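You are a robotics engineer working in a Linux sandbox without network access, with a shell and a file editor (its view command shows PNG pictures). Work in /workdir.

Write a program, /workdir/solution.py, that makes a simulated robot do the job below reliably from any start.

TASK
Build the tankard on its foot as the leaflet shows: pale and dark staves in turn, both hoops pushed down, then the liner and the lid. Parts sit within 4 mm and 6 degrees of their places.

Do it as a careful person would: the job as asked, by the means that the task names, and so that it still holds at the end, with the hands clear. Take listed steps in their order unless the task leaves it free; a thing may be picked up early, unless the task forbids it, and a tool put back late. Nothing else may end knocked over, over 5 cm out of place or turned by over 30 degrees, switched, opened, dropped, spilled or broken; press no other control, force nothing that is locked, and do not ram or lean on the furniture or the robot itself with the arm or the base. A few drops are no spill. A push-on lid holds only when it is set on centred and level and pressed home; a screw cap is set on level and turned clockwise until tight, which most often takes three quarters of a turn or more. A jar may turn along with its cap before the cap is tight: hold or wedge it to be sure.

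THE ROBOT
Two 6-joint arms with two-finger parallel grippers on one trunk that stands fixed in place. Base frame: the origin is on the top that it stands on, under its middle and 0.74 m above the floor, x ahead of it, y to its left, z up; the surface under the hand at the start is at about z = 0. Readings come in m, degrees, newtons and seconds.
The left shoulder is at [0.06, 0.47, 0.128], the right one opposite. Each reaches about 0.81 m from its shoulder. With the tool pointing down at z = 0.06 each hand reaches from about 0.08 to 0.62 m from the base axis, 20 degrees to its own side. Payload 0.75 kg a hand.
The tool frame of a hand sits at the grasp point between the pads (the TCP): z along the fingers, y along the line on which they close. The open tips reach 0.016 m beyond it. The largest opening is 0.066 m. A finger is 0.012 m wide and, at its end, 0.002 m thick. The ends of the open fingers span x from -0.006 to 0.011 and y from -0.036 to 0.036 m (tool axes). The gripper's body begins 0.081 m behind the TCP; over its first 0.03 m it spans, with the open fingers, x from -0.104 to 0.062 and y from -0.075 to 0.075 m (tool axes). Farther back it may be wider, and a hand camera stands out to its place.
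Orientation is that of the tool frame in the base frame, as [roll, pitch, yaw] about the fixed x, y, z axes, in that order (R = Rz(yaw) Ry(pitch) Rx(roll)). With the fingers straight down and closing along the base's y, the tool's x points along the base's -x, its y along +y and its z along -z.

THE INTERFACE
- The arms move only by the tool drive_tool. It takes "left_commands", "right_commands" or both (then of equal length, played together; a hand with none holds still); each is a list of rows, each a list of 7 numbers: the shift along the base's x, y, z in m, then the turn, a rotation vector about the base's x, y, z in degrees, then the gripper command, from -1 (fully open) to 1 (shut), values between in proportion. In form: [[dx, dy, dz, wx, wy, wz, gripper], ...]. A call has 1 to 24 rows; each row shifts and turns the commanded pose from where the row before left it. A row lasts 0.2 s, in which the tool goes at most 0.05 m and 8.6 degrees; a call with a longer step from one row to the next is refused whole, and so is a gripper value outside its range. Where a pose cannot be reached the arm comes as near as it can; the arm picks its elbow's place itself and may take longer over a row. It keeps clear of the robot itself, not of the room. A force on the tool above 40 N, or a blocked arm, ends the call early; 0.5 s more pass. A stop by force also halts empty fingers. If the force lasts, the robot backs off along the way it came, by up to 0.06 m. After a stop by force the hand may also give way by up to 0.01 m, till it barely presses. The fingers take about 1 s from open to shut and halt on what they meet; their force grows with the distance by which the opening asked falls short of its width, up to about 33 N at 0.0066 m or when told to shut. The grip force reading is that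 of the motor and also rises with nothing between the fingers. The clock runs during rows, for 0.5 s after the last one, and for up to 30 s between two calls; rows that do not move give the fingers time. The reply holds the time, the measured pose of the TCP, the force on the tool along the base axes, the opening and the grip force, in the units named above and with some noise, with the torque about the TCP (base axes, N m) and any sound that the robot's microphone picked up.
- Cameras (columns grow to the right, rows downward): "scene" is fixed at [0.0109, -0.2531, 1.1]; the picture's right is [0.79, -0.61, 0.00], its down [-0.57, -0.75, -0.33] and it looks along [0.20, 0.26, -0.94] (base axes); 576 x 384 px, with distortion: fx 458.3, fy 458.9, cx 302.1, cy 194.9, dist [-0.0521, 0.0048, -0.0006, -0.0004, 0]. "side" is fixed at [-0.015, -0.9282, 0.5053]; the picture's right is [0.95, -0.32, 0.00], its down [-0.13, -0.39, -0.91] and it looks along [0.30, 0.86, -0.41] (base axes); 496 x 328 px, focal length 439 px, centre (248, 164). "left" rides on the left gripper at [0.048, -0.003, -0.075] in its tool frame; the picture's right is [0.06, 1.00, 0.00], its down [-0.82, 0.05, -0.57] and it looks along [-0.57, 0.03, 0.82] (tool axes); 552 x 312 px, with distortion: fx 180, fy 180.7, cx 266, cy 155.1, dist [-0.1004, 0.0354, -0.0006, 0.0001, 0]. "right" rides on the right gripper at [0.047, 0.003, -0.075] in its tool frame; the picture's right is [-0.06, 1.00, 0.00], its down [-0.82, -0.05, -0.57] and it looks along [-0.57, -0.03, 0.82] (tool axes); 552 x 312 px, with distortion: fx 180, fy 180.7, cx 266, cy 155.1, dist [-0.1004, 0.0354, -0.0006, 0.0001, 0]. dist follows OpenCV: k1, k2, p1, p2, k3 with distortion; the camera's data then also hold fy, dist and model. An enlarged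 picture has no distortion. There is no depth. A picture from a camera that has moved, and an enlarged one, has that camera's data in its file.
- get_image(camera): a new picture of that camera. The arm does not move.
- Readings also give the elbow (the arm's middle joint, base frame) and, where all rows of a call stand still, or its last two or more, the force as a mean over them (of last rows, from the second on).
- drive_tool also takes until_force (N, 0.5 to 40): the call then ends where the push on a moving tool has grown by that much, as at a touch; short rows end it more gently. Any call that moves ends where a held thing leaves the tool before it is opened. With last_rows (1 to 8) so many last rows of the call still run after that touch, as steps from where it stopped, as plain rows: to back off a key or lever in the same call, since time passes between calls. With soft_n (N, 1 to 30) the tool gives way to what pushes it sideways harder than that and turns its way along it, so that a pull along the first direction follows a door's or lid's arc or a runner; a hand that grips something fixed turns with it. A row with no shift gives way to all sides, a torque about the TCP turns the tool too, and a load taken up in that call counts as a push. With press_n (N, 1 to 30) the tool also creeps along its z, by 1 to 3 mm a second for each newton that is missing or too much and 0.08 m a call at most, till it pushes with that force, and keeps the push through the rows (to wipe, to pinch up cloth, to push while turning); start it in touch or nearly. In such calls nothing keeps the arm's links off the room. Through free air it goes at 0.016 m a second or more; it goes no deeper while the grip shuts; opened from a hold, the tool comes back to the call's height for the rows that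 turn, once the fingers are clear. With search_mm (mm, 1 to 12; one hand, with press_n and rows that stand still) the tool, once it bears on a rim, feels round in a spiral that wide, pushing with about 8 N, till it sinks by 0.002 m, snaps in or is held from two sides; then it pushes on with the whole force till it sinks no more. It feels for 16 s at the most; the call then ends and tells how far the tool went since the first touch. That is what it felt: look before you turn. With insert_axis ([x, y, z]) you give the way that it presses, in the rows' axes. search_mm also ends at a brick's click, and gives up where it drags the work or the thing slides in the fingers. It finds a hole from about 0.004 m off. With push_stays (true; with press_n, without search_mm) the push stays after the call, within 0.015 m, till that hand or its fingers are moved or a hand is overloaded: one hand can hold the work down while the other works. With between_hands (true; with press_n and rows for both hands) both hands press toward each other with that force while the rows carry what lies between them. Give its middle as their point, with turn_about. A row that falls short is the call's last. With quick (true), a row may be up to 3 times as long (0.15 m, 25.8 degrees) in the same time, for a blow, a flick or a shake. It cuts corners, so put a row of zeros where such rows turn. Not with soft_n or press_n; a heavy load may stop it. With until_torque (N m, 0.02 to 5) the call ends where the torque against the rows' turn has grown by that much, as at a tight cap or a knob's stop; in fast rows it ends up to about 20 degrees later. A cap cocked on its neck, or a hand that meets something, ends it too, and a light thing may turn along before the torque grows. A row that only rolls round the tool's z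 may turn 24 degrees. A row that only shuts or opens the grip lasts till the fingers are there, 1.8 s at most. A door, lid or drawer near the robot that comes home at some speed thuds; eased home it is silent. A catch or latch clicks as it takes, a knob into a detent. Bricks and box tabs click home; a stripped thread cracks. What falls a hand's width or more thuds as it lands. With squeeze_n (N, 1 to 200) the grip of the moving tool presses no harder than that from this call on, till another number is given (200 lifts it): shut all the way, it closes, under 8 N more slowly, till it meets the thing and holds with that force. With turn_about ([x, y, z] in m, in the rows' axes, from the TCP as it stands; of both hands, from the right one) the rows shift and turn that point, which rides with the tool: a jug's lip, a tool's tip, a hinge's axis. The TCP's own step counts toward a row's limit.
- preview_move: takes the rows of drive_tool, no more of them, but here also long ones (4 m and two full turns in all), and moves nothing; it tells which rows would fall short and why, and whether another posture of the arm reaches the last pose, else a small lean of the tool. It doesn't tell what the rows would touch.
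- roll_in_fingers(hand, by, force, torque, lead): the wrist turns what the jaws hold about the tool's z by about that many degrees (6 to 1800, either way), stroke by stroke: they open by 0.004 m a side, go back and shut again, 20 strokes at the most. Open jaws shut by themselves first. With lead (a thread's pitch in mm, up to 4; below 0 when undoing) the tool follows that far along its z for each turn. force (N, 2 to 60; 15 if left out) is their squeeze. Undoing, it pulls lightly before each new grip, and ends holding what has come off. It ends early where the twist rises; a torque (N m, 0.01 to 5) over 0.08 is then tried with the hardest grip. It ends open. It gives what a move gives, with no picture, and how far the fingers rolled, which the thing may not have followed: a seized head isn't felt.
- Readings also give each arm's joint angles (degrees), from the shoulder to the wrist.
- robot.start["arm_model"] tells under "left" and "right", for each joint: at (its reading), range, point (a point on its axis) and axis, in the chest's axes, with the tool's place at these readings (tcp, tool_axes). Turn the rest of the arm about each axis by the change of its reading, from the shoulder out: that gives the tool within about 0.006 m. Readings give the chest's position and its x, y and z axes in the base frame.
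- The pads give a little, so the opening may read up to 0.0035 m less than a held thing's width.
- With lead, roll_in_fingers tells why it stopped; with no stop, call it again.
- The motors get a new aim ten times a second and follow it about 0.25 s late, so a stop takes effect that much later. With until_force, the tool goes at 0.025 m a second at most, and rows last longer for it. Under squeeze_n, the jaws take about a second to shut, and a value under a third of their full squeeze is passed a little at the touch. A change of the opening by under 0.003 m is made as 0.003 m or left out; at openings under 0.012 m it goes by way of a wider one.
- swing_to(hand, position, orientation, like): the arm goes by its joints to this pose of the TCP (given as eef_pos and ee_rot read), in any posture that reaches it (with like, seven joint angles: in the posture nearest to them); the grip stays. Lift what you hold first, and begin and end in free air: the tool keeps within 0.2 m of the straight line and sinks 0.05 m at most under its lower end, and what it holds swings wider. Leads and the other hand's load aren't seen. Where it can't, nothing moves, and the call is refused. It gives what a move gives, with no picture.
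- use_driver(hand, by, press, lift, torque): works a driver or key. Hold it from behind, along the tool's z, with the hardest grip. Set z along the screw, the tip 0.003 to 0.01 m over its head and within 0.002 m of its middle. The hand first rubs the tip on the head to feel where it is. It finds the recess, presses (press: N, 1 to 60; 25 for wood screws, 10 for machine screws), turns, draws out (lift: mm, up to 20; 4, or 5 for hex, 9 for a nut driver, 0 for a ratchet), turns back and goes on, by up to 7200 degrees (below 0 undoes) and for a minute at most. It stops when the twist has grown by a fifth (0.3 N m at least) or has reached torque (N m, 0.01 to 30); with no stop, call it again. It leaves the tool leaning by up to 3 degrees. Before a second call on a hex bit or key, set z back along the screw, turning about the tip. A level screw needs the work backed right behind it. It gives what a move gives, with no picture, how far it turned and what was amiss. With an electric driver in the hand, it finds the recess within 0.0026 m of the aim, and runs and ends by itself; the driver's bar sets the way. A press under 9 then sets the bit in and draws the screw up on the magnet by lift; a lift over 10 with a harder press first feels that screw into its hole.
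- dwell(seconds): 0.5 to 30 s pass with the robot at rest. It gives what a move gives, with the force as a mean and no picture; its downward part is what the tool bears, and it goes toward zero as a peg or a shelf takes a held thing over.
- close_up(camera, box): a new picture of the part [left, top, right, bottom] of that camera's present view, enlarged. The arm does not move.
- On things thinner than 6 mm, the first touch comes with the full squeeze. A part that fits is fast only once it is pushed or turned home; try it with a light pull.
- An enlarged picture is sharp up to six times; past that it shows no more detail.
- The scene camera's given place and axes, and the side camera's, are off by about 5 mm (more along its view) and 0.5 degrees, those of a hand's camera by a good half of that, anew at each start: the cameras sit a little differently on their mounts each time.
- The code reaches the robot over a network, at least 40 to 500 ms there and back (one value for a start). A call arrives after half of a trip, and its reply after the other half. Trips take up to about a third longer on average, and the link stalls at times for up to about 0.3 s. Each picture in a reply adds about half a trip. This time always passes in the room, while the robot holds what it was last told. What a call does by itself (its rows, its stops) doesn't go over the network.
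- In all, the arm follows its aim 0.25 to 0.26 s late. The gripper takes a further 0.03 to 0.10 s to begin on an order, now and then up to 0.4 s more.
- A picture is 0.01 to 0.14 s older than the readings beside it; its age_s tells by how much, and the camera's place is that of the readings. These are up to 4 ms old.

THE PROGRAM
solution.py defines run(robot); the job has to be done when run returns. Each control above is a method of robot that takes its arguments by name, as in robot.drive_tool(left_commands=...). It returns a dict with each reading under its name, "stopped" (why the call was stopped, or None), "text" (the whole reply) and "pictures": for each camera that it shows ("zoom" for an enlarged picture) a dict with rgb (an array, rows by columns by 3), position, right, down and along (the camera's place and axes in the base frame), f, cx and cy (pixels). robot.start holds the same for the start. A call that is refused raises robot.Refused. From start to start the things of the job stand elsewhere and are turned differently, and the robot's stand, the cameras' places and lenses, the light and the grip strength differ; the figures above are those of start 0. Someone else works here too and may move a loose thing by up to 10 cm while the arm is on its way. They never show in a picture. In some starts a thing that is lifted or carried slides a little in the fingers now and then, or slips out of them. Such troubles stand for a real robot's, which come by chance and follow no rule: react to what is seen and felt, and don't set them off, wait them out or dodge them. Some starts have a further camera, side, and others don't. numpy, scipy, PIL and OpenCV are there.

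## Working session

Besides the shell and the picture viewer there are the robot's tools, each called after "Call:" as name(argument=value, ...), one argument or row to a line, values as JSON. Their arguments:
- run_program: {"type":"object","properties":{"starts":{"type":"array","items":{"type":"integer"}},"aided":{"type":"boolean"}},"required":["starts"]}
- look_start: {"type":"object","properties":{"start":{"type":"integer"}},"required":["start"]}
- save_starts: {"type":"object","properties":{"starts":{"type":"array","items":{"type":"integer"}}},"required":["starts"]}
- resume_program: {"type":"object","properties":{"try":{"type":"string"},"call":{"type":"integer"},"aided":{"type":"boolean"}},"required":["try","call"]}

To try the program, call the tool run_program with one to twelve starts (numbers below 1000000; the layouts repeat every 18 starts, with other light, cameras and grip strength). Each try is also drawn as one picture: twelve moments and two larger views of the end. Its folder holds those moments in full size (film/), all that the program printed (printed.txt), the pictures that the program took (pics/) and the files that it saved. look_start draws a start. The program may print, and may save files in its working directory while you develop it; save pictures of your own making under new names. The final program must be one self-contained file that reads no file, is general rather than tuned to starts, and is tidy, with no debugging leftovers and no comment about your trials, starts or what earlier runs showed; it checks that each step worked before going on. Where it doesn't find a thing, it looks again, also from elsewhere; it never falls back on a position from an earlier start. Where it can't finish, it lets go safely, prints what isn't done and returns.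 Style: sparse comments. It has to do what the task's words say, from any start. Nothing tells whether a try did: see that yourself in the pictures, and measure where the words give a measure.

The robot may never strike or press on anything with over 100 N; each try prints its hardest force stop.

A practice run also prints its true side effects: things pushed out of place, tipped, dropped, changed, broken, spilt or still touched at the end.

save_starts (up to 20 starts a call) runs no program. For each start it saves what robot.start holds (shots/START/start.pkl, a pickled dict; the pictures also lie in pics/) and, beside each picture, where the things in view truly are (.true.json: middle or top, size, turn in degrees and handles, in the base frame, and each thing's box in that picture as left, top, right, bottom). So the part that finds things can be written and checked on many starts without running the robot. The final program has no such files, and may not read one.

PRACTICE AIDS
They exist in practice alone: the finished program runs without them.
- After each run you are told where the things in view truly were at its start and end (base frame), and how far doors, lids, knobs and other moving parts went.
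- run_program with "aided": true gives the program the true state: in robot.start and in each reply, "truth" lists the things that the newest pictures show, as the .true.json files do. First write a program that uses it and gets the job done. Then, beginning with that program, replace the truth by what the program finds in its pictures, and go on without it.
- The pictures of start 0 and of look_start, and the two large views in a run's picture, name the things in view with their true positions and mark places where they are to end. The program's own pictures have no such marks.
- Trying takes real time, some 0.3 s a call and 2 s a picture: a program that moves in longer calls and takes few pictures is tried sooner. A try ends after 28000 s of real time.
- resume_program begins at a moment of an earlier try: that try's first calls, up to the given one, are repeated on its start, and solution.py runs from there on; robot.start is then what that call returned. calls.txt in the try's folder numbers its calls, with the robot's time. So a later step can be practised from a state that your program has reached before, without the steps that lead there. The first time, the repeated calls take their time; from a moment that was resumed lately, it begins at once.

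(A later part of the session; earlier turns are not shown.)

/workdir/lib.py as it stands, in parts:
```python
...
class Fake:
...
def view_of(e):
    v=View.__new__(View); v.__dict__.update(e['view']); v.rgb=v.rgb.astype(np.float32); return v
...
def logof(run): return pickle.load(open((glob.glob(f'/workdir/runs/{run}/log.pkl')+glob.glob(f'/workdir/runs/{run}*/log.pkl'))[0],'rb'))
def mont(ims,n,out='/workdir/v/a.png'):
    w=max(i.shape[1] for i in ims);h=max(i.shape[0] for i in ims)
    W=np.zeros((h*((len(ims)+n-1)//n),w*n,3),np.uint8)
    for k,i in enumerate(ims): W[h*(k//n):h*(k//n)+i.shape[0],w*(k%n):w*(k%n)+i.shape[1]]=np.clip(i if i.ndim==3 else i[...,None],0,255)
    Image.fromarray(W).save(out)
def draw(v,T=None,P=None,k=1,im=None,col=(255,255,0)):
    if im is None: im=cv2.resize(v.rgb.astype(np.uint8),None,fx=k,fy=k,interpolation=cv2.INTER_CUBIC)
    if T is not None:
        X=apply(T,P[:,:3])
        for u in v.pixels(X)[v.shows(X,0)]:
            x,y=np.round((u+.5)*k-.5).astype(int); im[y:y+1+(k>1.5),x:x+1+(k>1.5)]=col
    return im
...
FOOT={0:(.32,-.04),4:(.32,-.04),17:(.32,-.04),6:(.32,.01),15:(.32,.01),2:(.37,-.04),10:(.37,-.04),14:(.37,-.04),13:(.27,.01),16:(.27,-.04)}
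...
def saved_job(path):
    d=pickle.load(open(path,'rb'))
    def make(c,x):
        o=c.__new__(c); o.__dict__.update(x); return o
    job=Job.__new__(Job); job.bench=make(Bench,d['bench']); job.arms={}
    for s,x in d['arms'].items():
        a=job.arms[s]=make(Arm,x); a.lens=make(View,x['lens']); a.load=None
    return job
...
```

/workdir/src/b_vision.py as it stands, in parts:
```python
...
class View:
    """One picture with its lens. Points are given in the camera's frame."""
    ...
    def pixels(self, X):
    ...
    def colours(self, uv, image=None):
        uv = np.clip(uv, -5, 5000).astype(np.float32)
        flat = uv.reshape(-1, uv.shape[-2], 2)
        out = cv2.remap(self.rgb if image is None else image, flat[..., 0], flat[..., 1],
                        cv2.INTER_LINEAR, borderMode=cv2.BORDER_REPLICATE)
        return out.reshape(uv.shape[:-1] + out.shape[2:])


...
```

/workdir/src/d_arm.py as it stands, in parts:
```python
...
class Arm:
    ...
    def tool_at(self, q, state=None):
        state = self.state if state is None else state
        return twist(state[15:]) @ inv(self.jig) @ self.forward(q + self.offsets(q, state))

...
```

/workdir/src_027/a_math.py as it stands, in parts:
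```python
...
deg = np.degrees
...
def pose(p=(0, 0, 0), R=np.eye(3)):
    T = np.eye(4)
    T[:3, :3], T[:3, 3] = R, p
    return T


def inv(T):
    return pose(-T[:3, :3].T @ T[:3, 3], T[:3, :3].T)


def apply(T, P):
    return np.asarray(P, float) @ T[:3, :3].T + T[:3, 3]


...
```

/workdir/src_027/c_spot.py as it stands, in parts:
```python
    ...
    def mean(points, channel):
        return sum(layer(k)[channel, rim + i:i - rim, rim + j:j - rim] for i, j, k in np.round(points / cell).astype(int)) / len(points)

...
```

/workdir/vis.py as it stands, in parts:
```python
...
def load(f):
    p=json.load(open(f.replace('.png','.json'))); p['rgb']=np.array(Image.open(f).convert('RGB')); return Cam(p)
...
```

```bash
cd /workdir && cat src/h_parts.py; cat e11.py; cat dev_tail.py; cat mk.sh mkr.sh st.sh
```

```text
    # -- the loose parts

    def scan(self, arm):
        """Looks from here for the parts whose places are not known."""
        view, bench = arm.look(), self.bench
        keep('scan', view, cam=arm.camera())
        for name in ("handle hoop", "plain hoop", "liner", "lid"):
            if name in bench.loose or name in bench.fitted:
                continue
            part, ground = PARTS[name], bench.ground(0.02)

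            def free(P):
                return ((ground.near[..., -1][ground.cells(P)] < 0.021) & (norm(P, axis=-1) > 0.075)
                        & (norm((P - arm.camera()[:3, 3])[..., :2], axis=-1) < 0.4))
            for T in spot(view, arm.camera(), arm.clear, free, part):
                X = apply(inv(arm.camera()) @ T, part.shape.points)
                if (view.shows(X) & arm.clear(X)).mean() > 0.7:
                    fit = self.see(arm, part.shape, T, spread_of([0.005, 0.005, 0.002], [1.5, 1.5, 6], inv(pose(R=T[:3, :3]))))
                    note('SPOT', name, T[:3, 3] * 1e3, fit.pose[:3, 3] * 1e3, round(fit.share, 2))
                    if fit.share > 0.55 and fit.count > 40:
                        bench.loose[name] = fit.pose
                        break

    def find(self, name):
        """Looks for a part, and for the others that lie on its side."""
        for side in np.array([1, -1, 1]) * PARTS[name].side:
            arm = self.arms[side]
            if name in self.bench.loose:
                return
            arm.set_grip(OPEN)
            for k, _ in enumerate(self.tour(arm, SEARCH_VIEWS)):
                self.scan(arm)
                missing = [n for n in PARTS if PARTS[n].side == side and n not in (*self.bench.loose, *self.bench.fitted)]
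                if name in self.bench.loose and (not missing or k > 3):
                    return
        raise Trouble(f"the {name} was not found")

    def plan_part(self, name):
        """The arm, the part's pose as the grasp meets it, the grasp, and the part's pose at its place."""
        part, T = PARTS[name], self.bench.loose[name]
        ground, plans = self.bench.ground(0.008, [T]), []
        for arm, (cost, grasp) in itertools.product(self.arms.values(), part.grasps):
            lifts = part.mouth - part.home[2, 3] + np.array([0.025, 0])
            there, home = self.easiest(arm, [(0, part.home @ S @ grasp) for S in part.same], ground, part.opening, lifts)
            if there < np.inf:
                here, source = self.easiest(arm, [(0, T @ S @ grasp) for S in part.same], ground, part.opening, (0.04, 0))
                plans.append((cost + here + there + 20 * (arm.sign != part.side), arm, source @ inv(grasp), grasp, home @ inv(grasp)))
        cost, *plan = min(plans, key=lambda plan: plan[0], default=(np.inf,))
        if cost == np.inf:
            raise Trouble(f"the {name} cannot be taken as it lies")
        note('PLAN', name, cost, plan[0].side, deg(np.arccos(-plan[2][2, 2])), deg(heading(plan[1])), (plan[3] @ plan[2])[:2, 3] * 1e3)
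        return plan

    def take(self, arm, name, source, grasp, **options):
        """Looks again from close by, as the part may have been moved, and grips it."""
        part, loose = PARTS[name], self.bench.loose
        self.hover(arm, source @ grasp, part.opening)
        level = inv(pose(R=source[:3, :3]))
        fit = self.see(arm, part.shape, source, spread_of([0.004, 0.004, 0.002], [1, 1, 3], level), [loose[name]])
        del loose[name]
        if fit.share < 0.55:
            raise Lost(f"the {name} has been moved")
        self.grip(arm, part.shape, fit.pose, grasp, part.width, **options)

    def turn_over(self, name):
        """Turns the handle hoop right side up.

        Lifted in a loose grip it swings till it hangs. Gripped hard, it is tipped further and laid down on its far rim.
        """
        part, T = PARTS[name], self.bench.loose[name]
        ground, plans = self.bench.ground(0.008, [T]), []
        middle, corner = apply(T, part.shape.middle) * [1, 1, 0], apply(T, HANDLE_CORNER)
        rests = [pose(middle, rz(heading(T) + rad(a))) @ moved(HANDLE_LYING, -part.shape.middle * [1, 1, 0]) for a in (0, 180, 25, -25, 155, -155)]
        rests = [rest for rest in rests if ground.depth(apply(rest, part.shape.points) + UP * 0.012).max() < 0.001]

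        def grasps(T, best, side):
            return [(abs(tilt - best), pinch(apply(T, HANDLE_CORNER), 0.004, deg(heading(T)) + 90 - 90 * side, tilt * side))
                    for tilt in range(0, 61, 5)]

        for arm, side in itertools.product(self.arms.values(), (1, -1)):
            here, first = self.easiest(arm, grasps(T, 35, side), ground, part.opening, (0.14, 0))
            tipped = [way for rest in rests for way in grasps(rest, 70 - deg(np.arccos(-first[2, 2])), -side)]
            there, last = self.easiest(arm, tipped, ground, part.opening, (0.09, 0))
            plans.append((here + there, arm, first, last))
        cost, arm, first, last = min(plans, key=lambda plan: plan[0])
        if cost == np.inf:
            raise Trouble(f"the {name} cannot be turned over")
        note('FLIP', cost, arm.side, deg(np.arccos(-first[2, 2])), deg(np.arccos(-last[2, 2])), first[:3, 3] * 1e3, last[:3, 3] * 1e3)
        try:
            self.take(arm, name, T, inv(T) @ first, squeeze_n=2.5)
            arm.go(raised(arm.tool(), 0.02), raised(moved(first, (middle - corner) * [1, 1, 0]), 0.14), step=0.012, gently=True, rest=4)
        finally:
            arm.send(arm.still(3), squeeze_n=200)
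        arm.go(raised(last, 0.1), step=0.02)
        arm.go(last, step=0.008, gently=True, rest=2)
        self.let_go(arm, part.opening)

    def place_part(self, arm, name, home):
        """The plain hoop slides down by itself; the other parts are taken to their places in the hand."""
        part, watcher = PARTS[name], self.other(arm)
        mouth = moved(home, UP * (part.mouth - home[2, 3]) + self.bench.sway)
        wait = raised(mouth, 0.035 if arm.joints_for(raised(mouth, 0.035) @ inv(arm.held))[1] > 0.002 else 0.025)
        self.travel(arm, wait @ inv(arm.held), 0.024)
        self.watch(watcher)
        try:
            self.enter(arm, mouth, np.zeros(3), wait, UP * 0.005, part.depth, 0.0008, watcher)
            if name in ("handle hoop", "liner"):
                arm.go(raised(home, 0.012) @ inv(arm.held), step=0.005)
                self.measure(arm, watcher)
                arm.settle(home @ inv(arm.held), apply(arm.held, part.shape.top), 0.007, UP * 0.005, 0.0007)
            if name != "plain hoop":
                top = apply(arm.held, part.shape.top)
                arm.sink(top, apply(home, part.shape.top)[2] - part.press)
                note('seat', (apply(arm.tool(), top) - apply(home, part.shape.top)) * 1e3, deg(turn_of((arm.tool() @ arm.held @ inv(home))[:3, :3])), arm.force)
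        except Lost as lost:
            print(f"{name}: {lost}")
        self.bench.fitted[name] = mouth
        self.let_go(arm, part.width + (0.01 if name == "plain hoop" else 0.018))
        self.stand_back(arm)

    def inspect(self, name):
        """Measures with both cameras how a part sits on the tankard: by how much its top misses, and how it leans."""
        part, fitted = PARTS[name], self.bench.fitted
        span = 0.01 if name == "lid" else part.mouth - part.home[2, 3]
        spread = spread_of([0.003, 0.003, 0.004], 3, pose(part.shape.top))
        room = np.vstack([apply(raised(part.home, z), part.shape.points) for z in (0, min(span, 0.03 if name == "liner" else 1))])
        found = []
        for _ in self.two_looks():
            views = [(arm, arm.zoom(apply(inv(arm.camera()), room[room[:, 2] > (name == "liner") * 0.11]))) for arm in self.arms.values()]
            for T in [raised(part.home, z) for z in np.arange(0, span + 0.01, 0.012)]:
                fits = [self.see(arm, part.shape, T, spread, [fitted[name]], view) for arm, view in views]
                found.append((np.mean([fit.share for fit in fits]), T @ fuse([fit for fit in fits if fit.share > 0.5], spread)))
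                if found[-1][0] > 0.68:
                    break
            share, T = max(found, key=lambda pair: pair[0])
            if share > 0.5:
                fitted[name], miss = T, apply(T, part.shape.top) - apply(part.home, part.shape.top)
                note('INSPECT', name, share, miss * 1e3, deg(turn_of(T[:3, :3] @ part.home[:3, :3].T)))
                tell(name)
                return miss, lean(T)
        del fitted[name]
        raise Lost(f"the {name} is not on the tankard")

    def push_poses(self, name, arm):
        """Ways to push a part down at its rim, as (cost, fingertip, the tool at the touch, the tool clear of it).

        The handle hoop is high up, where a slanting push would lean the staves. It gets one open finger,
        right under the wrist, while the other hangs in the tankard.
        """
        (r, z), T = PARTS[name].rim, self.bench.fitted[name]
        for azimuth in np.arange(45, 181, 15) * arm.sign:
            out, touch = polar(1, rad(azimuth)), apply(T, polar(r, rad(azimuth) - heading(T), z))
            cost = -8000 * (touch - apply(T, UP * z))[2]
            if name != "handle hoop":
                for tilt in (25, 35) if abs(azimuth + 90) > 40 or "handle hoop" not in self.bench.fitted else ():
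                    R = pinch(touch, 0, azimuth, tilt)[:3, :3]
                    yield cost + tilt, NIB, pose(touch - R @ NIB, R), pose(touch - R @ NIB + (out + UP) * 0.02, R)
            elif abs(azimuth + 90) > 20:
                over = touch + out * 0.005 + UP * ((LINER_TOP if "liner" in self.bench.fitted else STAVE_TOP) + 0.014 - touch[2])
                for side, tilt in itertools.product((1, -1), (0, 10)):
                    tip = TIPS + [0, side * (PUSH_OPENING / 2 + 0.001), 0]
                    R = turn(np.cross(UP, out) * rad(7)) @ pinch(touch, 0, azimuth + 90 * side, tilt)[:3, :3]
                    yield 2 * cost + 3 * tilt, tip, pose(touch - R @ tip, R), pose(over - R @ tip, R)

    def push(self, name):
        """Pushes a part down where it is highest."""
        part, bench = PARTS[name], self.bench
        ground = bench.ground(0.008, [*bench.standing.values(), *bench.fitted.values()])
        opening = PUSH_OPENING * (name == "handle hoop")
        cost, arm, tip, T, clear = min(((cost + self.strain(arm, way[1:], ground, opening), arm, *way)
                                        for arm in self.arms.values() for cost, *way in self.push_poses(name, arm)), key=lambda plan: plan[0])
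        if cost == np.inf:
            raise Trouble(f"the {name} is out of reach")
        touch = apply(T, tip)
        out = unit(touch * [1, 1, 0])
        arm.set_grip(opening)
        self.travel(arm, clear)
        self.fix(arm)
        arm.go(moved(T, out * 0.005 + UP * 0.013), step=0.008, gently=True)
        if arm.settle(T, tip, 0.008, (out + UP) * 0.004, 0.0008) < 0.002:
            arm.sink(tip, max(part.home[2, 3] + part.rim[1], touch[2] - 0.01) - (0.008 if opening else 0.004))
        note('PUSH', name, arm.side, cost, deg(np.arctan2(out[1], out[0])), (apply(arm.tool(), tip) - touch) @ np.c_[out, np.cross(UP, out), UP] * 1e3, arm.force)
        arm.go(moved(arm.tool(), out * 0.004 + UP * 0.01), clear, step=0.008, gently=True)
        self.stand_back(arm)

    def drive_home(self, name, least):
        """Pushes a part at least so often, and on till it is down and level."""
        for pushes in range(6):
            miss, tilt = self.inspect(name)
            if pushes >= least and max(miss[2] / MOST_OFF, tilt / MOST_TILT) < 0.85 + 0.2 * (pushes - least):
                return
            if pushes < 5:
                self.push(name)
        raise Trouble(f"the {name} does not go down")

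    def straighten(self):
        """The staves lean easily. Fingers that close on the lid's knob over the foot's middle draw them upright."""
        part, bench = PARTS["lid"], self.bench
        for _ in range(4):
            miss = (apply(bench.fitted["lid"], part.shape.top) - apply(part.home, part.shape.top)) * [1, 1, 0]
            if norm(miss) < 0.0017:
                return
            ground = bench.ground(0.008, [*bench.standing.values(), *bench.fitted.values()])
            goal = moved(part.home, -0.25 * miss) @ pose(R=rz(np.arctan2(miss[1], miss[0]) + np.pi / 2))
            grasps = [(cost + 60 * abs(S[1, 0]), goal @ S @ grasp) for cost, grasp in part.grasps for S in ROUND]
            cost, T, arm = min(((*self.easiest(arm, grasps, ground, part.opening, (0.036, 0)), arm) for arm in self.arms.values()),
                               key=lambda plan: plan[0])
            if cost == np.inf:
                raise Trouble("the lid is out of reach")
            note('STRAIGHTEN', arm.side, cost, miss * 1e3, T[:3, 1])
            self.hover(arm, T, part.opening)
            self.fix(arm)
            with contextlib.suppress(Lost):
                self.grip(arm, part.shape, goal, inv(goal) @ T, part.width)
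                self.let_go(arm, part.opening)
            self.stand_back(arm)
            self.drive_home("lid", 0)

    def fit_part(self, name):
        for _ in range(8):
            self.check_staves()
            self.find(name)
            try:
                if self.bench.loose[name][2, 2] < 0:
                    self.turn_over(name)
                    continue
                arm, source, grasp, home = self.plan_part(name)
                self.take(arm, name, source, grasp)
                arm.lift()
                self.see_held(arm)
                self.place_part(arm, name, home)
                self.drive_home(name, "hoop" in name)
                return
            except Trouble as trouble:
                note('RETRY', name, str(trouble))
                if name in self.bench.fitted:
                    raise
                for arm in self.arms.values():
                    self.put_back(arm)
        raise Trouble(f"the {name} could not be fitted")

    # -- the whole

    def build(self):
        self.find_bench()
        set_foot(self)  # dev
        self.calibrate()
        self.build_staves()
        self.todo.remove("staves")
        tell('staves'); save_job(self)
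        self.fit_parts()

    def fit_parts(self):
        for name in PARTS:
            if name in self.bench.fitted: continue  # dev
            if name == "lid":
                self.drive_home("handle hoop", 0)
            self.fit_part(name)
            self.todo.remove(name)
            save_job(self, name.split()[0] + '.pkl')  # dev
        self.straighten()
        for name in ("handle hoop", "lid"):
            miss, tilt = self.inspect(name)
            if norm(miss) > MOST_OFF or tilt > MOST_TILT:
                self.todo.append(name)

    def wind_up(self):
        for step, arm in itertools.product((self.put_back, self.park), self.arms.values()):
            with contextlib.suppress(Trouble, self.robot.Refused):
                step(arm)

def main(robot):
    job=Job(robot) if 'BLOB' not in globals() else load_job(robot,BLOB)
    try:
        job.fit_parts() if job.bench else job.build()
    except (Trouble,robot.Refused) as e:
        note('TROUBLE',str(e)); print(e); tell('fail')
        for arm in job.arms.values(): keep('fail',arm.look(),cam=arm.camera())
    if job.bench: job.wind_up()
    tell('end'); print('not done:' if job.todo else 'done',*job.todo)


# ---- dev logging
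import pickle
LOG=[]
class Rec:
    def __init__(s,robot): s._r=robot; s.start=robot.start; s.Refused=robot.Refused; s.n=0; s.last=None
    def __getattr__(s,name):
        f=getattr(s._r,name)
        def g(**k):
            r=f(**k); s.n+=1
            if 'truth' in r and r.get('pictures'): s.truth=r['truth']
            if r.get('stopped'): note('STOP',name,r['stopped'])
            if 'left_eef_pos' in r:
                s.last=r
                ex=[l for l in r['text'].split('\n') if not l.startswith(('t:','left','right','chest'))]
                if ex: note('TEXT',ex)
            return r
        return g
REC=None; LINES=[]
def note(*a):
    with np.printoptions(precision=2,suppress=True,linewidth=200):
        LINES.append(f'[{REC.n if REC else 0}] '+' '.join(f'{x:.2f}' if isinstance(x,float) else str(x) for x in a))
def keep(tag,view,**k):
    v=View.__new__(View); v.__dict__.update(view.__dict__); v.rgb=view.rgb.astype(np.uint8)
    LOG.append(dict(tag=tag,n=REC.n,view=v.__dict__,**k))
TRACE=[]; FOOTXY=[]
_read=Arm.read
def _traced(self,reply):
    _read(self,reply)
    if hasattr(self,'command') and not reply['stopped']:
        TRACE.append(np.r_[REC.n,self.sign,self.aim(),self.q,self.force,reply[self.side+'_moment'],self.way,self.load is not None])
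Arm.read=_traced
def shape_name(shape): return ([k for k,v in globals().items() if v is shape]+['ring'])[0]
def context(job,arm,shape,spread,but):
    return dict(shape=shape_name(shape),spread=spread,side=arm.sign,hands=[(a.tool(),a.width,a.load and a.load is not shape and shape_name(a.load),a.held) for a in job.arms.values()],things=[(shape_name(s),T) for s,T in job.bench.things(but)])
def tell(tag,which=None):
    if 'truth' not in REC.start: return
    things=REC.get_image(camera='scene')['truth']
    things=things['things'] if isinstance(things,dict) else things
    if which: return note('TRUTH',tag,[(t['centre'],t['yaw'],t['tilt']) for t in things if which in t['name']])
    if not FOOTXY: FOOTXY.append(FOOT_GUESS[0])
    f=np.r_[FOOTXY[0],0]; out=[]
    st=[t for t in things if 'stave' in t['name'] and norm((np.array(t['centre'])-f)[:2])<0.07]
    if st: out+=[len(st),'staves',(np.mean([t['centre'] for t in st],0)-f)*1e3,'zmax',max(t['centre'][2] for t in st)*1e3,'tilt',max(t['tilt'] for t in st)]
    for t in things:
        if 'stave' not in t['name'] and norm((np.array(t['centre'])-f)[:2])<0.07: out+=['|',t['name'].split()[0],(np.array(t['centre'])-f)*1e3,t['tilt']]+[t['yaw']]*('handle' in t['name'])
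    note('TRUTH',tag,*out)
FOOT_GUESS=[]
def set_foot(job):
    p=job.bench.jig[:2,3]; FOOT_GUESS[:]=[np.array([min((.27,.32,.37),key=lambda v:abs(v-p[0])),min((.01,-.04),key=lambda v:abs(v-p[1]))])]
def run(robot):
    global REC
    REC=Rec(robot)
    try: main(REC)
    except Exception:
        import traceback; LINES.append(traceback.format_exc()); print(traceback.format_exc()[-600:])
    finally:
        open('log.txt','w').write('\n'.join(LINES)+'\n'); pickle.dump(LOG,open('log.pkl','wb')); np.save('trace.npy',np.array(TRACE))
def save_job(job,name='job.pkl'):
    def flat(o):
        return {k:(flat(v) if isinstance(v,View) else v) for k,v in o.__dict__.items() if k not in('robot','rgb','load')}
    d=dict(n=REC.n,todo=job.todo,arms={s:flat(a) for s,a in job.arms.items()},bench=flat(job.bench))
    pickle.dump(d,open(name,'wb'))
def load_job(robot,blob):
    import base64
    d=pickle.loads(base64.b64decode(blob))
    def make(c,x):
        o=c.__new__(c); o.__dict__.update(x); return o
    REC.n=d["n"]; job=Job.__new__(Job); job.robot=robot; job.bench=make(Bench,{'loose':{},'fitted':{},'sway':np.zeros(3),**d['bench']}); job.arms={}; job.todo=d.get('todo',list(PARTS))
    for s,x in d['arms'].items():
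        a=job.arms[s]=make(Arm,x); a.lens=make(View,x['lens']); a.robot=robot; a.load=None; a.held=a.sits=None; a.sign=s
    set_foot(job); return job
def versus(shape,T):
    key={'PLAIN':'plain','HANDLED':'handle','LINER':'liner','LID':'lid'}.get(shape_name(shape))
    things=getattr(REC,'truth',[]) if 'truth' in REC.start else []
    things=things['things'] if isinstance(things,dict) else things
    for t in things:
        if key and key in t['name']: return np.round((np.array(t['centre'])-np.r_[FOOT_GUESS[0],0]-apply(T,shape.middle))*1e3,1)
#!/bin/bash
# dev build: src + experiment file + logging tail
cd /workdir; cat src/*.py $1 dev_tail.py > solution.py; python3 -c "import ast;ast.parse(open('solution.py').read())"
#!/bin/bash
# dev build for resume_program: mkr.sh exp.py job.pkl
cd /workdir; ./mk.sh $1; echo "BLOB='$(base64 -w0 $2)'" >> solution.py
python3 -c "import pickle;print('call',pickle.load(open('$2','rb'))['n'])"
#!/bin/bash
# one line per start of a run: st.sh 024
for d in /workdir/runs/$1_start*; do echo "${d##*start}: $(grep -c 'settle' $d/log.txt)s $(grep -c 'PUSH' $d/log.txt)p $(grep -c 'DETOUR' $d/log.txt)d $(grep -h 'JAM\|RETRY\|TROUBLE\|STOP\|Error' $d/log.txt | cut -c1-70 | tr '\n' ';') $(grep 'TRUTH \(end\|fail\)' $d/log.txt | sed 's/.*TRUTH//; s/staves.*zmax//; s/  */ /g; s/\.00//g' | cut -c1-170)"; done
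```

```bash
cd /workdir && ls runs/028_start69 runs/028_start69/film && grep -n "STOP\|DETOUR\|PLAN plain\|RETRY" runs/028_start69/log.txt | cut -c1-260; cat t34.py; cat lib.py
```

```text
runs/028_start69:
calls.txt
film
film.png
handle.pkl
job.pkl
lid.pkl
liner.pkl
log.pkl
log.txt
pics
plain.pkl
printed.txt
solution.py
trace.npy

runs/028_start69/film:
00_0s.png
01_51s.png
02_99s.png
03_165s.png
04_258s.png
05_399s.png
06_641s.png
07_791s.png
08_949s.png
09_1099s.png
10_1204s.png
11_1220s.png
221:[325] DETOUR right [ 6.36  5.78  4.39  1.88  1.13 22.49] [-106.68 -143.54  164.69  -52.16   29.94  173.19]
257:[365] PLAN plain hoop 17.14 left 0.00 73.95 [26.93 39.65]
263:[375] STOP drive_tool stopped in row 8 (left hand): the force on the tool passed its limit at 40 N (the readings are from after the stop); the commanded pose is now the measured one
265:[375] RETRY plain hoop the left arm was stopped on its way
304:[403] PLAN plain hoop 15.97 left 0.00 71.86 [26.93 39.65]
319:[414] STOP drive_tool stopped in row 7 (left hand): the force on the tool passed its limit at 40 N (the readings are from after the stop); the commanded pose is now the measured one
321:[414] RETRY plain hoop the left arm was stopped on its way
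358:[441] PLAN plain hoop 18.24 left 0.00 72.31 [26.93 39.65]
534:[564] DETOUR right [ 4.48  4.05  2.29  3.71  7.08 20.91] [  3.61 -82.66 149.26 -96.73 -81.39 184.77]
from lib import *
job=saved_job('runs/028_start69/job.pkl'); B=job.bench; a=job.arms[1]; t=np.load('runs/028_start69/trace.npy')
job.arms[-1].q=t[(t[:,1]==-1)&(t[:,0]<375)][-1,8:14]; print('right',job.arms[-1].tool()[:3,3])
e=[e for e in logof('028_start69') if e['n']==374][0]
a.q=t[t[:,0]==373][0,8:14]; a.load=PLAIN; a.held=a.seat()@e['T']; a.width=.002
B.loose={'liner':pose([-.058,.29,0])}
home=pose(UP*.044)
for S in ROUND:
    T=raised(pose(UP*.133)@S,.035)@inv(a.held)
    if norm(T[:2,3]-[.027,.0397])<.008: break
g=a.joints_for(T)[0]; Q=a.route(g,a.points(),job.ground(a,.024)); M=a.tools_at(Q)
for q,m in list(zip(Q,M))[::3]:
    P=apply(m,a.points()); k=(P[:,0]-P[:,2]/1.65).argmax()
    print(deg(q).round(0),(m[:3,3]*1e3).round(0),'front',(P[k]*1e3).round(0))
import glob,pickle,sys
exec(''.join(open(f).read() for f in sorted(glob.glob('/workdir/src/*.py'))))
from PIL import Image
np.set_printoptions(precision=2,suppress=True,linewidth=200)
class Fake:
    def __init__(s,n): s.start=pickle.load(open(f'/workdir/shots/{n}/start.pkl','rb'))
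def view_of(e):
    v=View.__new__(View); v.__dict__.update(e['view']); v.rgb=v.rgb.astype(np.float32); return v
import functools
@functools.lru_cache(8)
def logof(run): return pickle.load(open((glob.glob(f'/workdir/runs/{run}/log.pkl')+glob.glob(f'/workdir/runs/{run}*/log.pkl'))[0],'rb'))
def mont(ims,n,out='/workdir/v/a.png'):
    w=max(i.shape[1] for i in ims);h=max(i.shape[0] for i in ims)
    W=np.zeros((h*((len(ims)+n-1)//n),w*n,3),np.uint8)
    for k,i in enumerate(ims): W[h*(k//n):h*(k//n)+i.shape[0],w*(k%n):w*(k%n)+i.shape[1]]=np.clip(i if i.ndim==3 else i[...,None],0,255)
    Image.fromarray(W).save(out)
def draw(v,T=None,P=None,k=1,im=None,col=(255,255,0)):
    if im is None: im=cv2.resize(v.rgb.astype(np.uint8),None,fx=k,fy=k,interpolation=cv2.INTER_CUBIC)
    if T is not None:
        X=apply(T,P[:,:3])
        for u in v.pixels(X)[v.shows(X,0)]:
            x,y=np.round((u+.5)*k-.5).astype(int); im[y:y+1+(k>1.5),x:x+1+(k>1.5)]=col
    return im
def note(*a): pass
def keep(*a,**k): pass
def tell(*a): pass
def context(*a): return {}
def resee(e,spread=None,T0=None,shape=None):
    """repeat a logged see()"""
    G=globals(); shape=shape or G[e['shape']]; T0=e['T0'] if T0 is None else T0
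    solids=[solid(T,finger_corners(w,s)) for T,w,_,_ in e['hands'] for s in (1,-1)]+[G[n].solid(T@h) for T,_,n,h in e['hands'] if n]+[G[n].solid(T) for n,T in e['things']]
    model=lambda eye: unhidden(shape.edges(eye),eye,solids,e['cam']@T0)
    f=search([view_of(e)],model,T0,e['spread'] if spread is None else spread); f.E=model(inv(f.T)[:3,3]); return f
def sheet(run,n=3,sel=slice(None),k=1,out='/workdir/v/a.png'):
    ims=[]
    for e in logof(run)[sel]:
        im=draw(view_of(e),e.get('T'),e.get('E'),k,col=(0,255,255)); cv2.putText(im,f"{e['n']} {e['tag']}",(5,20),0,.6,(255,255,0),2); ims.append(im)
    mont(ims,n,out)
import json,time
FOOT={0:(.32,-.04),4:(.32,-.04),17:(.32,-.04),6:(.32,.01),15:(.32,.01),2:(.37,-.04),10:(.37,-.04),14:(.37,-.04),13:(.27,.01),16:(.27,-.04)}
def truth_job(n):
    """job with the staves built and the loose parts at their true places"""
    job=Job(Fake(n)); B=job.bench=Bench(np.eye(4)); f=FOOT.get(n,(.37,.01)); th={}
    B.jig=pose([*f,0])
    for a in job.arms.values(): a.jig=B.jig; a.q=a.joints_for(pose([-0.1,0.33*a.sign,0.22],DOWN))[0]
    B.racked={}; B.standing={a:slot_place(a) for a in ORDER}
    for p in glob.glob(f'/workdir/shots/{n}/pics/*.true.json'):
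        for t in json.load(open(p))['things']: th[t['name']]=t
    for name,part in PARTS.items():
        for k,t in th.items():
            if name in k:
                R=rz(rad(t['yaw']))
                if name=='handle hoop': R=R@(ry(rad(-28)) if 20<t['tilt']<40 else rx(np.pi) if t['tilt']>90 else np.eye(3))
                B.loose[name]=pose(np.array(t['centre'])-[*f,0]-R@part.shape.middle,R)
    return job
def show(items,n=2,k=1.5,out='/workdir/v/a.png',dots=True):
    """items: (run, call, index among that call's entries)"""
    ims=[]
    for run,c,i in items:
        e=[e for e in logof(run) if e['n']==c][i]
        im=draw(view_of(e),e.get('T') if dots else None,e.get('E'),k,col=(0,255,255)); cv2.putText(im,f"{run[-2:]} {e['n']} {e['tag']}",(5,20),0,.6,(255,255,0),2); ims.append(im)
    mont(ims,n,out)
def saved_job(path):
    d=pickle.load(open(path,'rb'))
    def make(c,x):
        o=c.__new__(c); o.__dict__.update(x); return o
    job=Job.__new__(Job); job.bench=make(Bench,d['bench']); job.arms={}
    for s,x in d['arms'].items():
        a=job.arms[s]=make(Arm,x); a.lens=make(View,x['lens']); a.load=None
    return job
def versus(*a): pass
```

View /workdir/v/a.png

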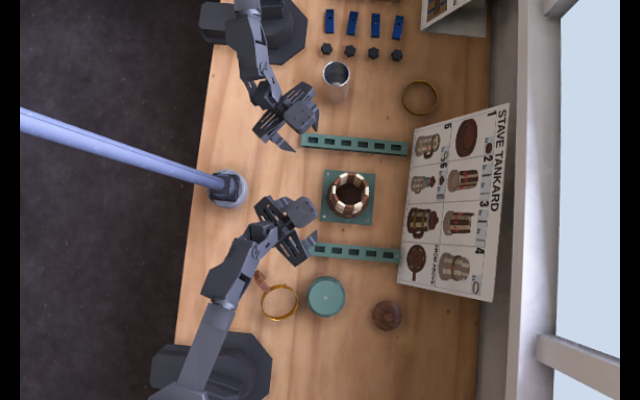

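```bash
cd /workdir && export OMP_NUM_THREADS=1 && sed -n '372,379p' runs/028_start69/calls.txt | cut -c1-400; sed -n 255,270p runs/028_start69/log.txt | cut -c1-300; python3 t34.py; python3 - <<'E'
from lib import *
job=saved_job('runs/028_start69/job.pkl'); a=job.arms[1]; t=np.load('runs/028_start69/trace.npy')
print(job.bench.jig[:3,3])
for r in t[(t[:,1]==1)&(t[:,0]>370)&(t[:,0]<380)]:
    print(r[0],deg(r[8:14]).round(0),(a.tool_at(r[8:14])[:3,3]*1e3).round(0),r[14:17])
E
```

```text
372 677.8 s drive_tool
373 679.8 s drive_tool
374 680.1 s close_up
375 683.5 s drive_tool
376 685.9 s drive_tool
377 686.3 s close_up
378 686.8 s get_image
379 689.2 s drive_tool
[365] see left 10 0.09 [  3.49 -11.81   0.98   0.18  -0.79  -0.02]
[365] SPOT lid [-190.  220.    0.] [-186.51  208.19    0.98] 0.09
[365] PLAN plain hoop 17.14 left 0.00 73.95 [26.93 39.65]
[368] see left 119 0.76 [ 0.32  1.78  0.16  0.37 -0.06 -0.01]
[370] settle [ 1.17 -0.33 -0.  ] 0.02 [-0.05  0.11 -0.19  0.02 -0.06 -0.12] [1 1 1 1 1 1]
[371] settle [ 0.13 -0.86  0.  ] -0.68 [-0.02  0.19 -0.19 -0.21  0.22 -0.15] [0 1 1 0 1 0]
[372] width 1.70 [-0.57  0.12 -1.37]
[374] see left 94 0.70 [-1.02 -1.39  0.83  0.77 -0.25  0.51]
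[375] STOP drive_tool stopped in row 8 (left hand): the force on the tool passed its limit at 40 N (the readings are from after the stop); the commanded pose is now the measured one
[375] TEXT ['stops so far: 1, the hardest at 40 N', 'stopped in row 8 (left hand): the force on the tool passed its limit at 40 N (the readings are from after the stop); the commanded pose is now the measured one']
[375] RETRY plain hoop the left arm was stopped on its way
[376] TEXT ['stops so far: 1, the hardest at 40 N']
[377] see left 93 0.73 [-0.48 -0.37  0.08 -0.04 -0.12  0.12]
[378] fix left None [0. 0. 0. 0. 0. 0.]
[379] TEXT ['stops so far: 1, the hardest at 40 N']
[379] settle [-2.41  0.32  0.05] 17.61 [ 0.1  -1.44  0.48 -0.15 -0.03  0.42] [1 1 1 1 1 1]
right [-0.1  -0.33  0.22]
[-14.  28.  85.  -1.  68.   4.] [192. 340.  52.] front [313. 384. 133.]
[-15.  22.  79.   1.  72.  -0.] [211. 335. 126.] front [317. 384. 222.]
[-16.  17.  74.   4.  75.  -4.] [217. 333. 203.] front [257. 286. 193.]
[-17.  11.  68.   6.  79.  -8.] [211. 336. 281.] front [255. 290. 278.]
[-22.  14.  64.   5.  82. -11.] [201. 290. 284.] front [244. 243. 281.]
[-30.  19.  61.   3.  84. -15.] [183. 219. 247.] front [221. 169. 240.]
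[-37.  25.  59.   1.  87. -19.] [151. 153. 210.] front [258. 203. 305.]
[-43.  29.  56.  -0.  89. -21.] [114. 103. 185.] front [231. 144. 273.]
[-47.  30.  54.  -0.  92. -22.] [ 86.  80. 186.] front [207. 112. 272.]
[-51.  31.  53.  -1.  95. -22.] [ 57.  59. 187.] front [181.  82. 271.]
[-55.  32.  51.  -1.  97. -23.] [ 26.  41. 188.] front [153.  54. 270.]
[0.31 0.01 0.  ]
371.0 [-14.  30.  87.  -1.  63.   4.] [192. 339.  21.] [ 5.  -1.2  5.6]
372.0 [-14.  30.  87.  -1.  63.   4.] [192. 340.  20.] [-1.8  0.   5.8]
373.0 [-14.  28.  85.  -1.  68.   4.] [192. 340.  52.] [-2.7  0.4 -9.5]
376.0 [-14.  25.  87.  -2.  66.   5.] [192. 342.  62.] [0.1 0.4 3.1]
379.0 [-14.  26.  88.  -2.  64.   5.] [193. 340.  53.] [14.4 -2.3 -2.9]
```

```bash
cd /workdir && export OMP_NUM_THREADS=1 && python3 - <<'E'
from lib import *
L=logof('028_start69')
print([(e['n'],e['tag']) for e in L if 350<e['n']<380])
es=[e for e in L if e['tag']=='scan' and e['n']<366]
ims=[view_of(e).rgb for e in es][:4]
ims.append(np.array(Image.open('start0/pics/000_side.png').convert('RGB')))
ims.append(np.array(Image.open('start0/pics/000_scene.png').convert('RGB')))
mont(ims,3)
E
```

```text
[(351, 'see'), (352, 'see'), (356, 'scan'), (357, 'see'), (358, 'see'), (359, 'see'), (360, 'see'), (361, 'see'), (362, 'see'), (363, 'see'), (364, 'see'), (365, 'see'), (368, 'see'), (374, 'see'), (377, 'see'), (378, 'fix')]
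```

View /workdir/v/a.png

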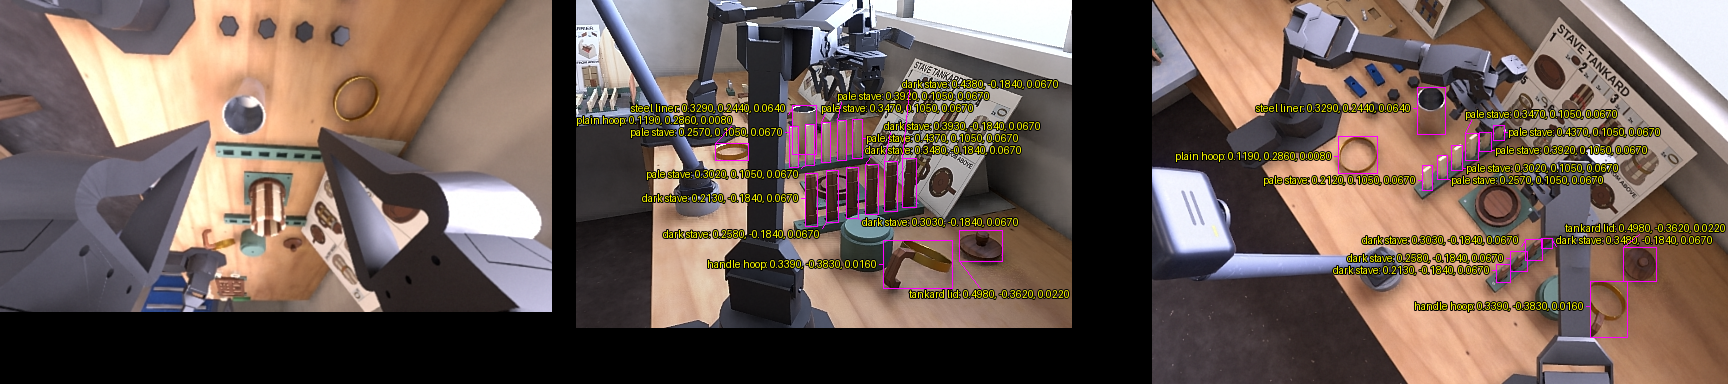

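```bash
cd /workdir && export OMP_NUM_THREADS=1 && python3 - <<'E'
from lib import *
ims=[]
for n in (0,):
  s=Fake(n).start; f=np.r_[FOOT.get(n,(.37,.01)),0]
  for c in ('side','scene'):
    v=View(s['pictures'][c]); im=None; T=inv(v.told)@pose(f)
    for (x,z),col in (((.37,0),(255,0,0)),((.33,.3),(0,255,0)),((.30,.3),(0,0,255)),((.33,.25),(255,255,0)),((.30,.25),(255,0,255))):
        im=draw(v,T,np.array([[x,y,z] for y in np.arange(-.6,.7,.01)]),2,im,col)
    ims.append(im)
mont(ims,2)
E
```

```text
(no output)
```

View /workdir/v/a.png

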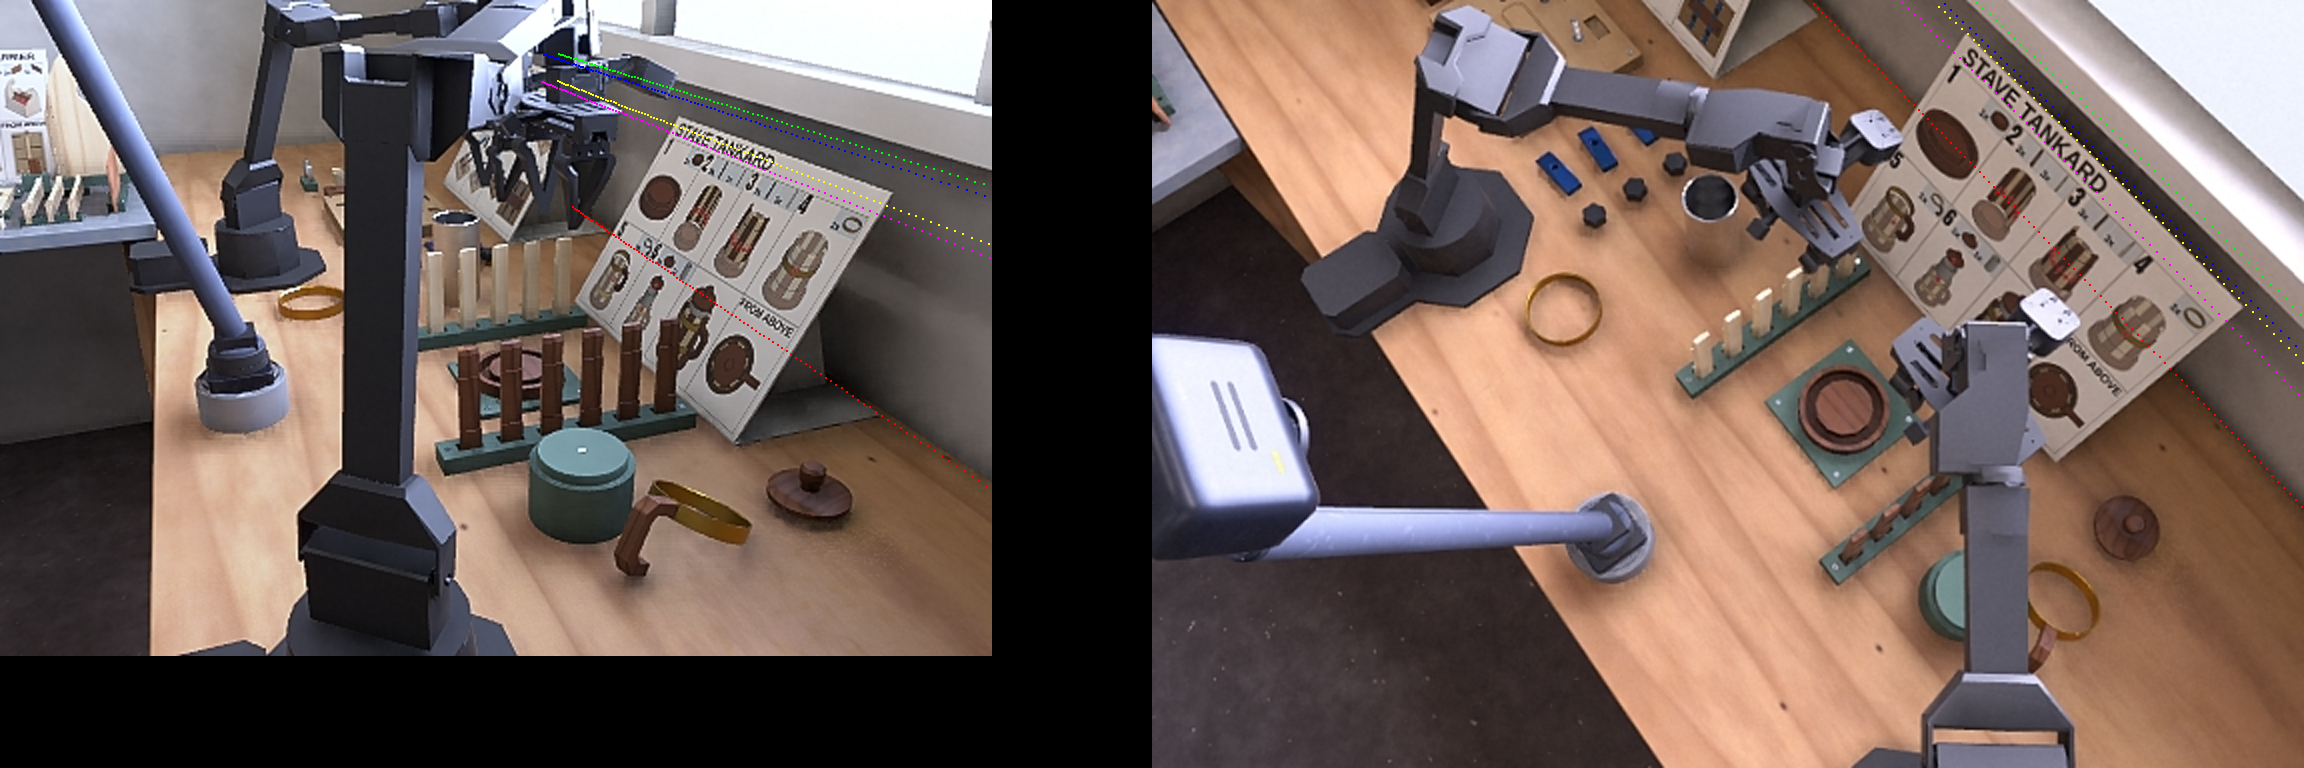

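```bash
cd /workdir && export OMP_NUM_THREADS=1 && python3 - <<'E'
from lib import *
# intensity profiles across the sill, in terms of rays in the x-z plane
for n in (0,3,13):
  s=Fake(n).start; f=np.r_[FOOT.get(n,(.37,.01)),0]
  for c in ('side','scene'):
    if c not in s['pictures']: continue
    v=View(s['pictures'][c]); T=inv(v.told)@pose(f); eye=inv(T)[:3,3]
    y=-.2 if c=='side' else 0.0
    zs=np.arange(.2,.5,.002)
    P=np.array([[[.33,yy,z] for z in zs] for yy in np.linspace(y-.03,y+.03,7)])
    g=v.colours(v.pixels(apply(T,P))).mean((0,2)); d=gaussian_filter1d(g,1,order=1)
    ks=[k for k in range(1,len(zs)-1) if abs(d[k])>3 and abs(d[k])>=max(abs(d[k-1]),abs(d[k+1]))]
    print(n,c,eye,[(round(zs[k],3),int(d[k])) for k in ks])
E
```

```text
0 side [-0.34 -0.89  0.51] [(np.float64(0.214), 4), (np.float64(0.234), 5), (np.float64(0.254), 4), (np.float64(0.264), -17), (np.float64(0.314), 40), (np.float64(0.358), 31), (np.float64(0.368), -19), (np.float64(0.374), 19)]
0 scene [-0.31 -0.21  1.1 ] [(np.float64(0.206), -21), (np.float64(0.222), 9), (np.float64(0.23), -7), (np.float64(0.236), 19), (np.float64(0.248), -38), (np.float64(0.288), 31), (np.float64(0.334), 28), (np.float64(0.362), -8), (np.float64(0.38), -3), (np.float64(0.396), -4), (np.float64(0.41), 39)]
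3 side [-0.27 -0.91  0.43] [(np.float64(0.212), 3), (np.float64(0.228), 4), (np.float64(0.246), 3), (np.float64(0.26), -13), (np.float64(0.31), 31), (np.float64(0.356), 42), (np.float64(0.36), -20), (np.float64(0.364), 15)]
3 scene [-0.22 -0.07  1.47] [(np.float64(0.226), -4), (np.float64(0.236), 6), (np.float64(0.25), -16), (np.float64(0.282), 16), (np.float64(0.328), 15), (np.float64(0.386), -5), (np.float64(0.452), 25)]
13 side [-0.71  0.6   0.39] [(np.float64(0.206), 6), (np.float64(0.216), -16), (np.float64(0.222), 12), (np.float64(0.228), -10), (np.float64(0.232), 9), (np.float64(0.24), 4), (np.float64(0.244), -4), (np.float64(0.268), -24), (np.float64(0.302), -3), (np.float64(0.318), 48), (np.float64(0.362), 22), (np.float64(0.366), -9), (np.float64(0.392), 7), (np.float64(0.402), -5)]
13 scene [-0.28 -0.28  1.06] [(np.float64(0.202), 5), (np.float64(0.208), -6), (np.float64(0.22), -8), (np.float64(0.226), 15), (np.float64(0.24), -35), (np.float64(0.292), 32), (np.float64(0.338), 25), (np.float64(0.364), -7), (np.float64(0.382), -3), (np.float64(0.4), -3), (np.float64(0.412), 28), (np.float64(0.436), 3)]
```

```bash
cd /workdir && export OMP_NUM_THREADS=1 && grep -l "left the tool\|slipped" runs/*/log.txt; for r in 028_start67 024_start32; do grep -n "left the tool\|slipped" runs/$r/log.txt | cut -c1-250; tail -12 runs/$r/printed.txt | cut -c1-300; done; python3 - <<'E'
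from lib import *
ims=[]
for r in ('028_start67','024_start32'):
    ims.append(np.array(Image.open(sorted(glob.glob(f'runs/{r}/film/*.png'))[-1]).convert('RGB')))
mont(ims,2)
E
```

```text
runs/018_start0/log.txt
runs/020_start10/log.txt
runs/024_start32/log.txt
runs/027_start46/log.txt
runs/028_start67/log.txt
401:[549] STOP drive_tool stopped in row 9 (left hand): the held thing left the tool; the commanded pose is now the measured one
402:[549] TEXT ['stopped in row 9 (left hand): the held thing left the tool; the commanded pose is now the measured one']
403:[549] RETRY liner it slipped out of the fingers
the liner was not found
not done: liner lid
250:[375] STOP drive_tool stopped in row 6 (left hand): the held thing left the tool; the commanded pose is now the measured one
251:[375] TEXT ['stopped in row 6 (left hand): the held thing left the tool; the commanded pose is now the measured one']
252:[375] RETRY plain hoop it slipped out of the fingers
372:[534] STOP drive_tool stopped in row 9 (left hand): the held thing left the tool; the commanded pose is now the measured one
373:[534] TEXT ['stopped in row 9 (left hand): the held thing left the tool; the commanded pose is now the measured one']
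374:[534] RETRY liner it slipped out of the fingers
the liner was not found
```

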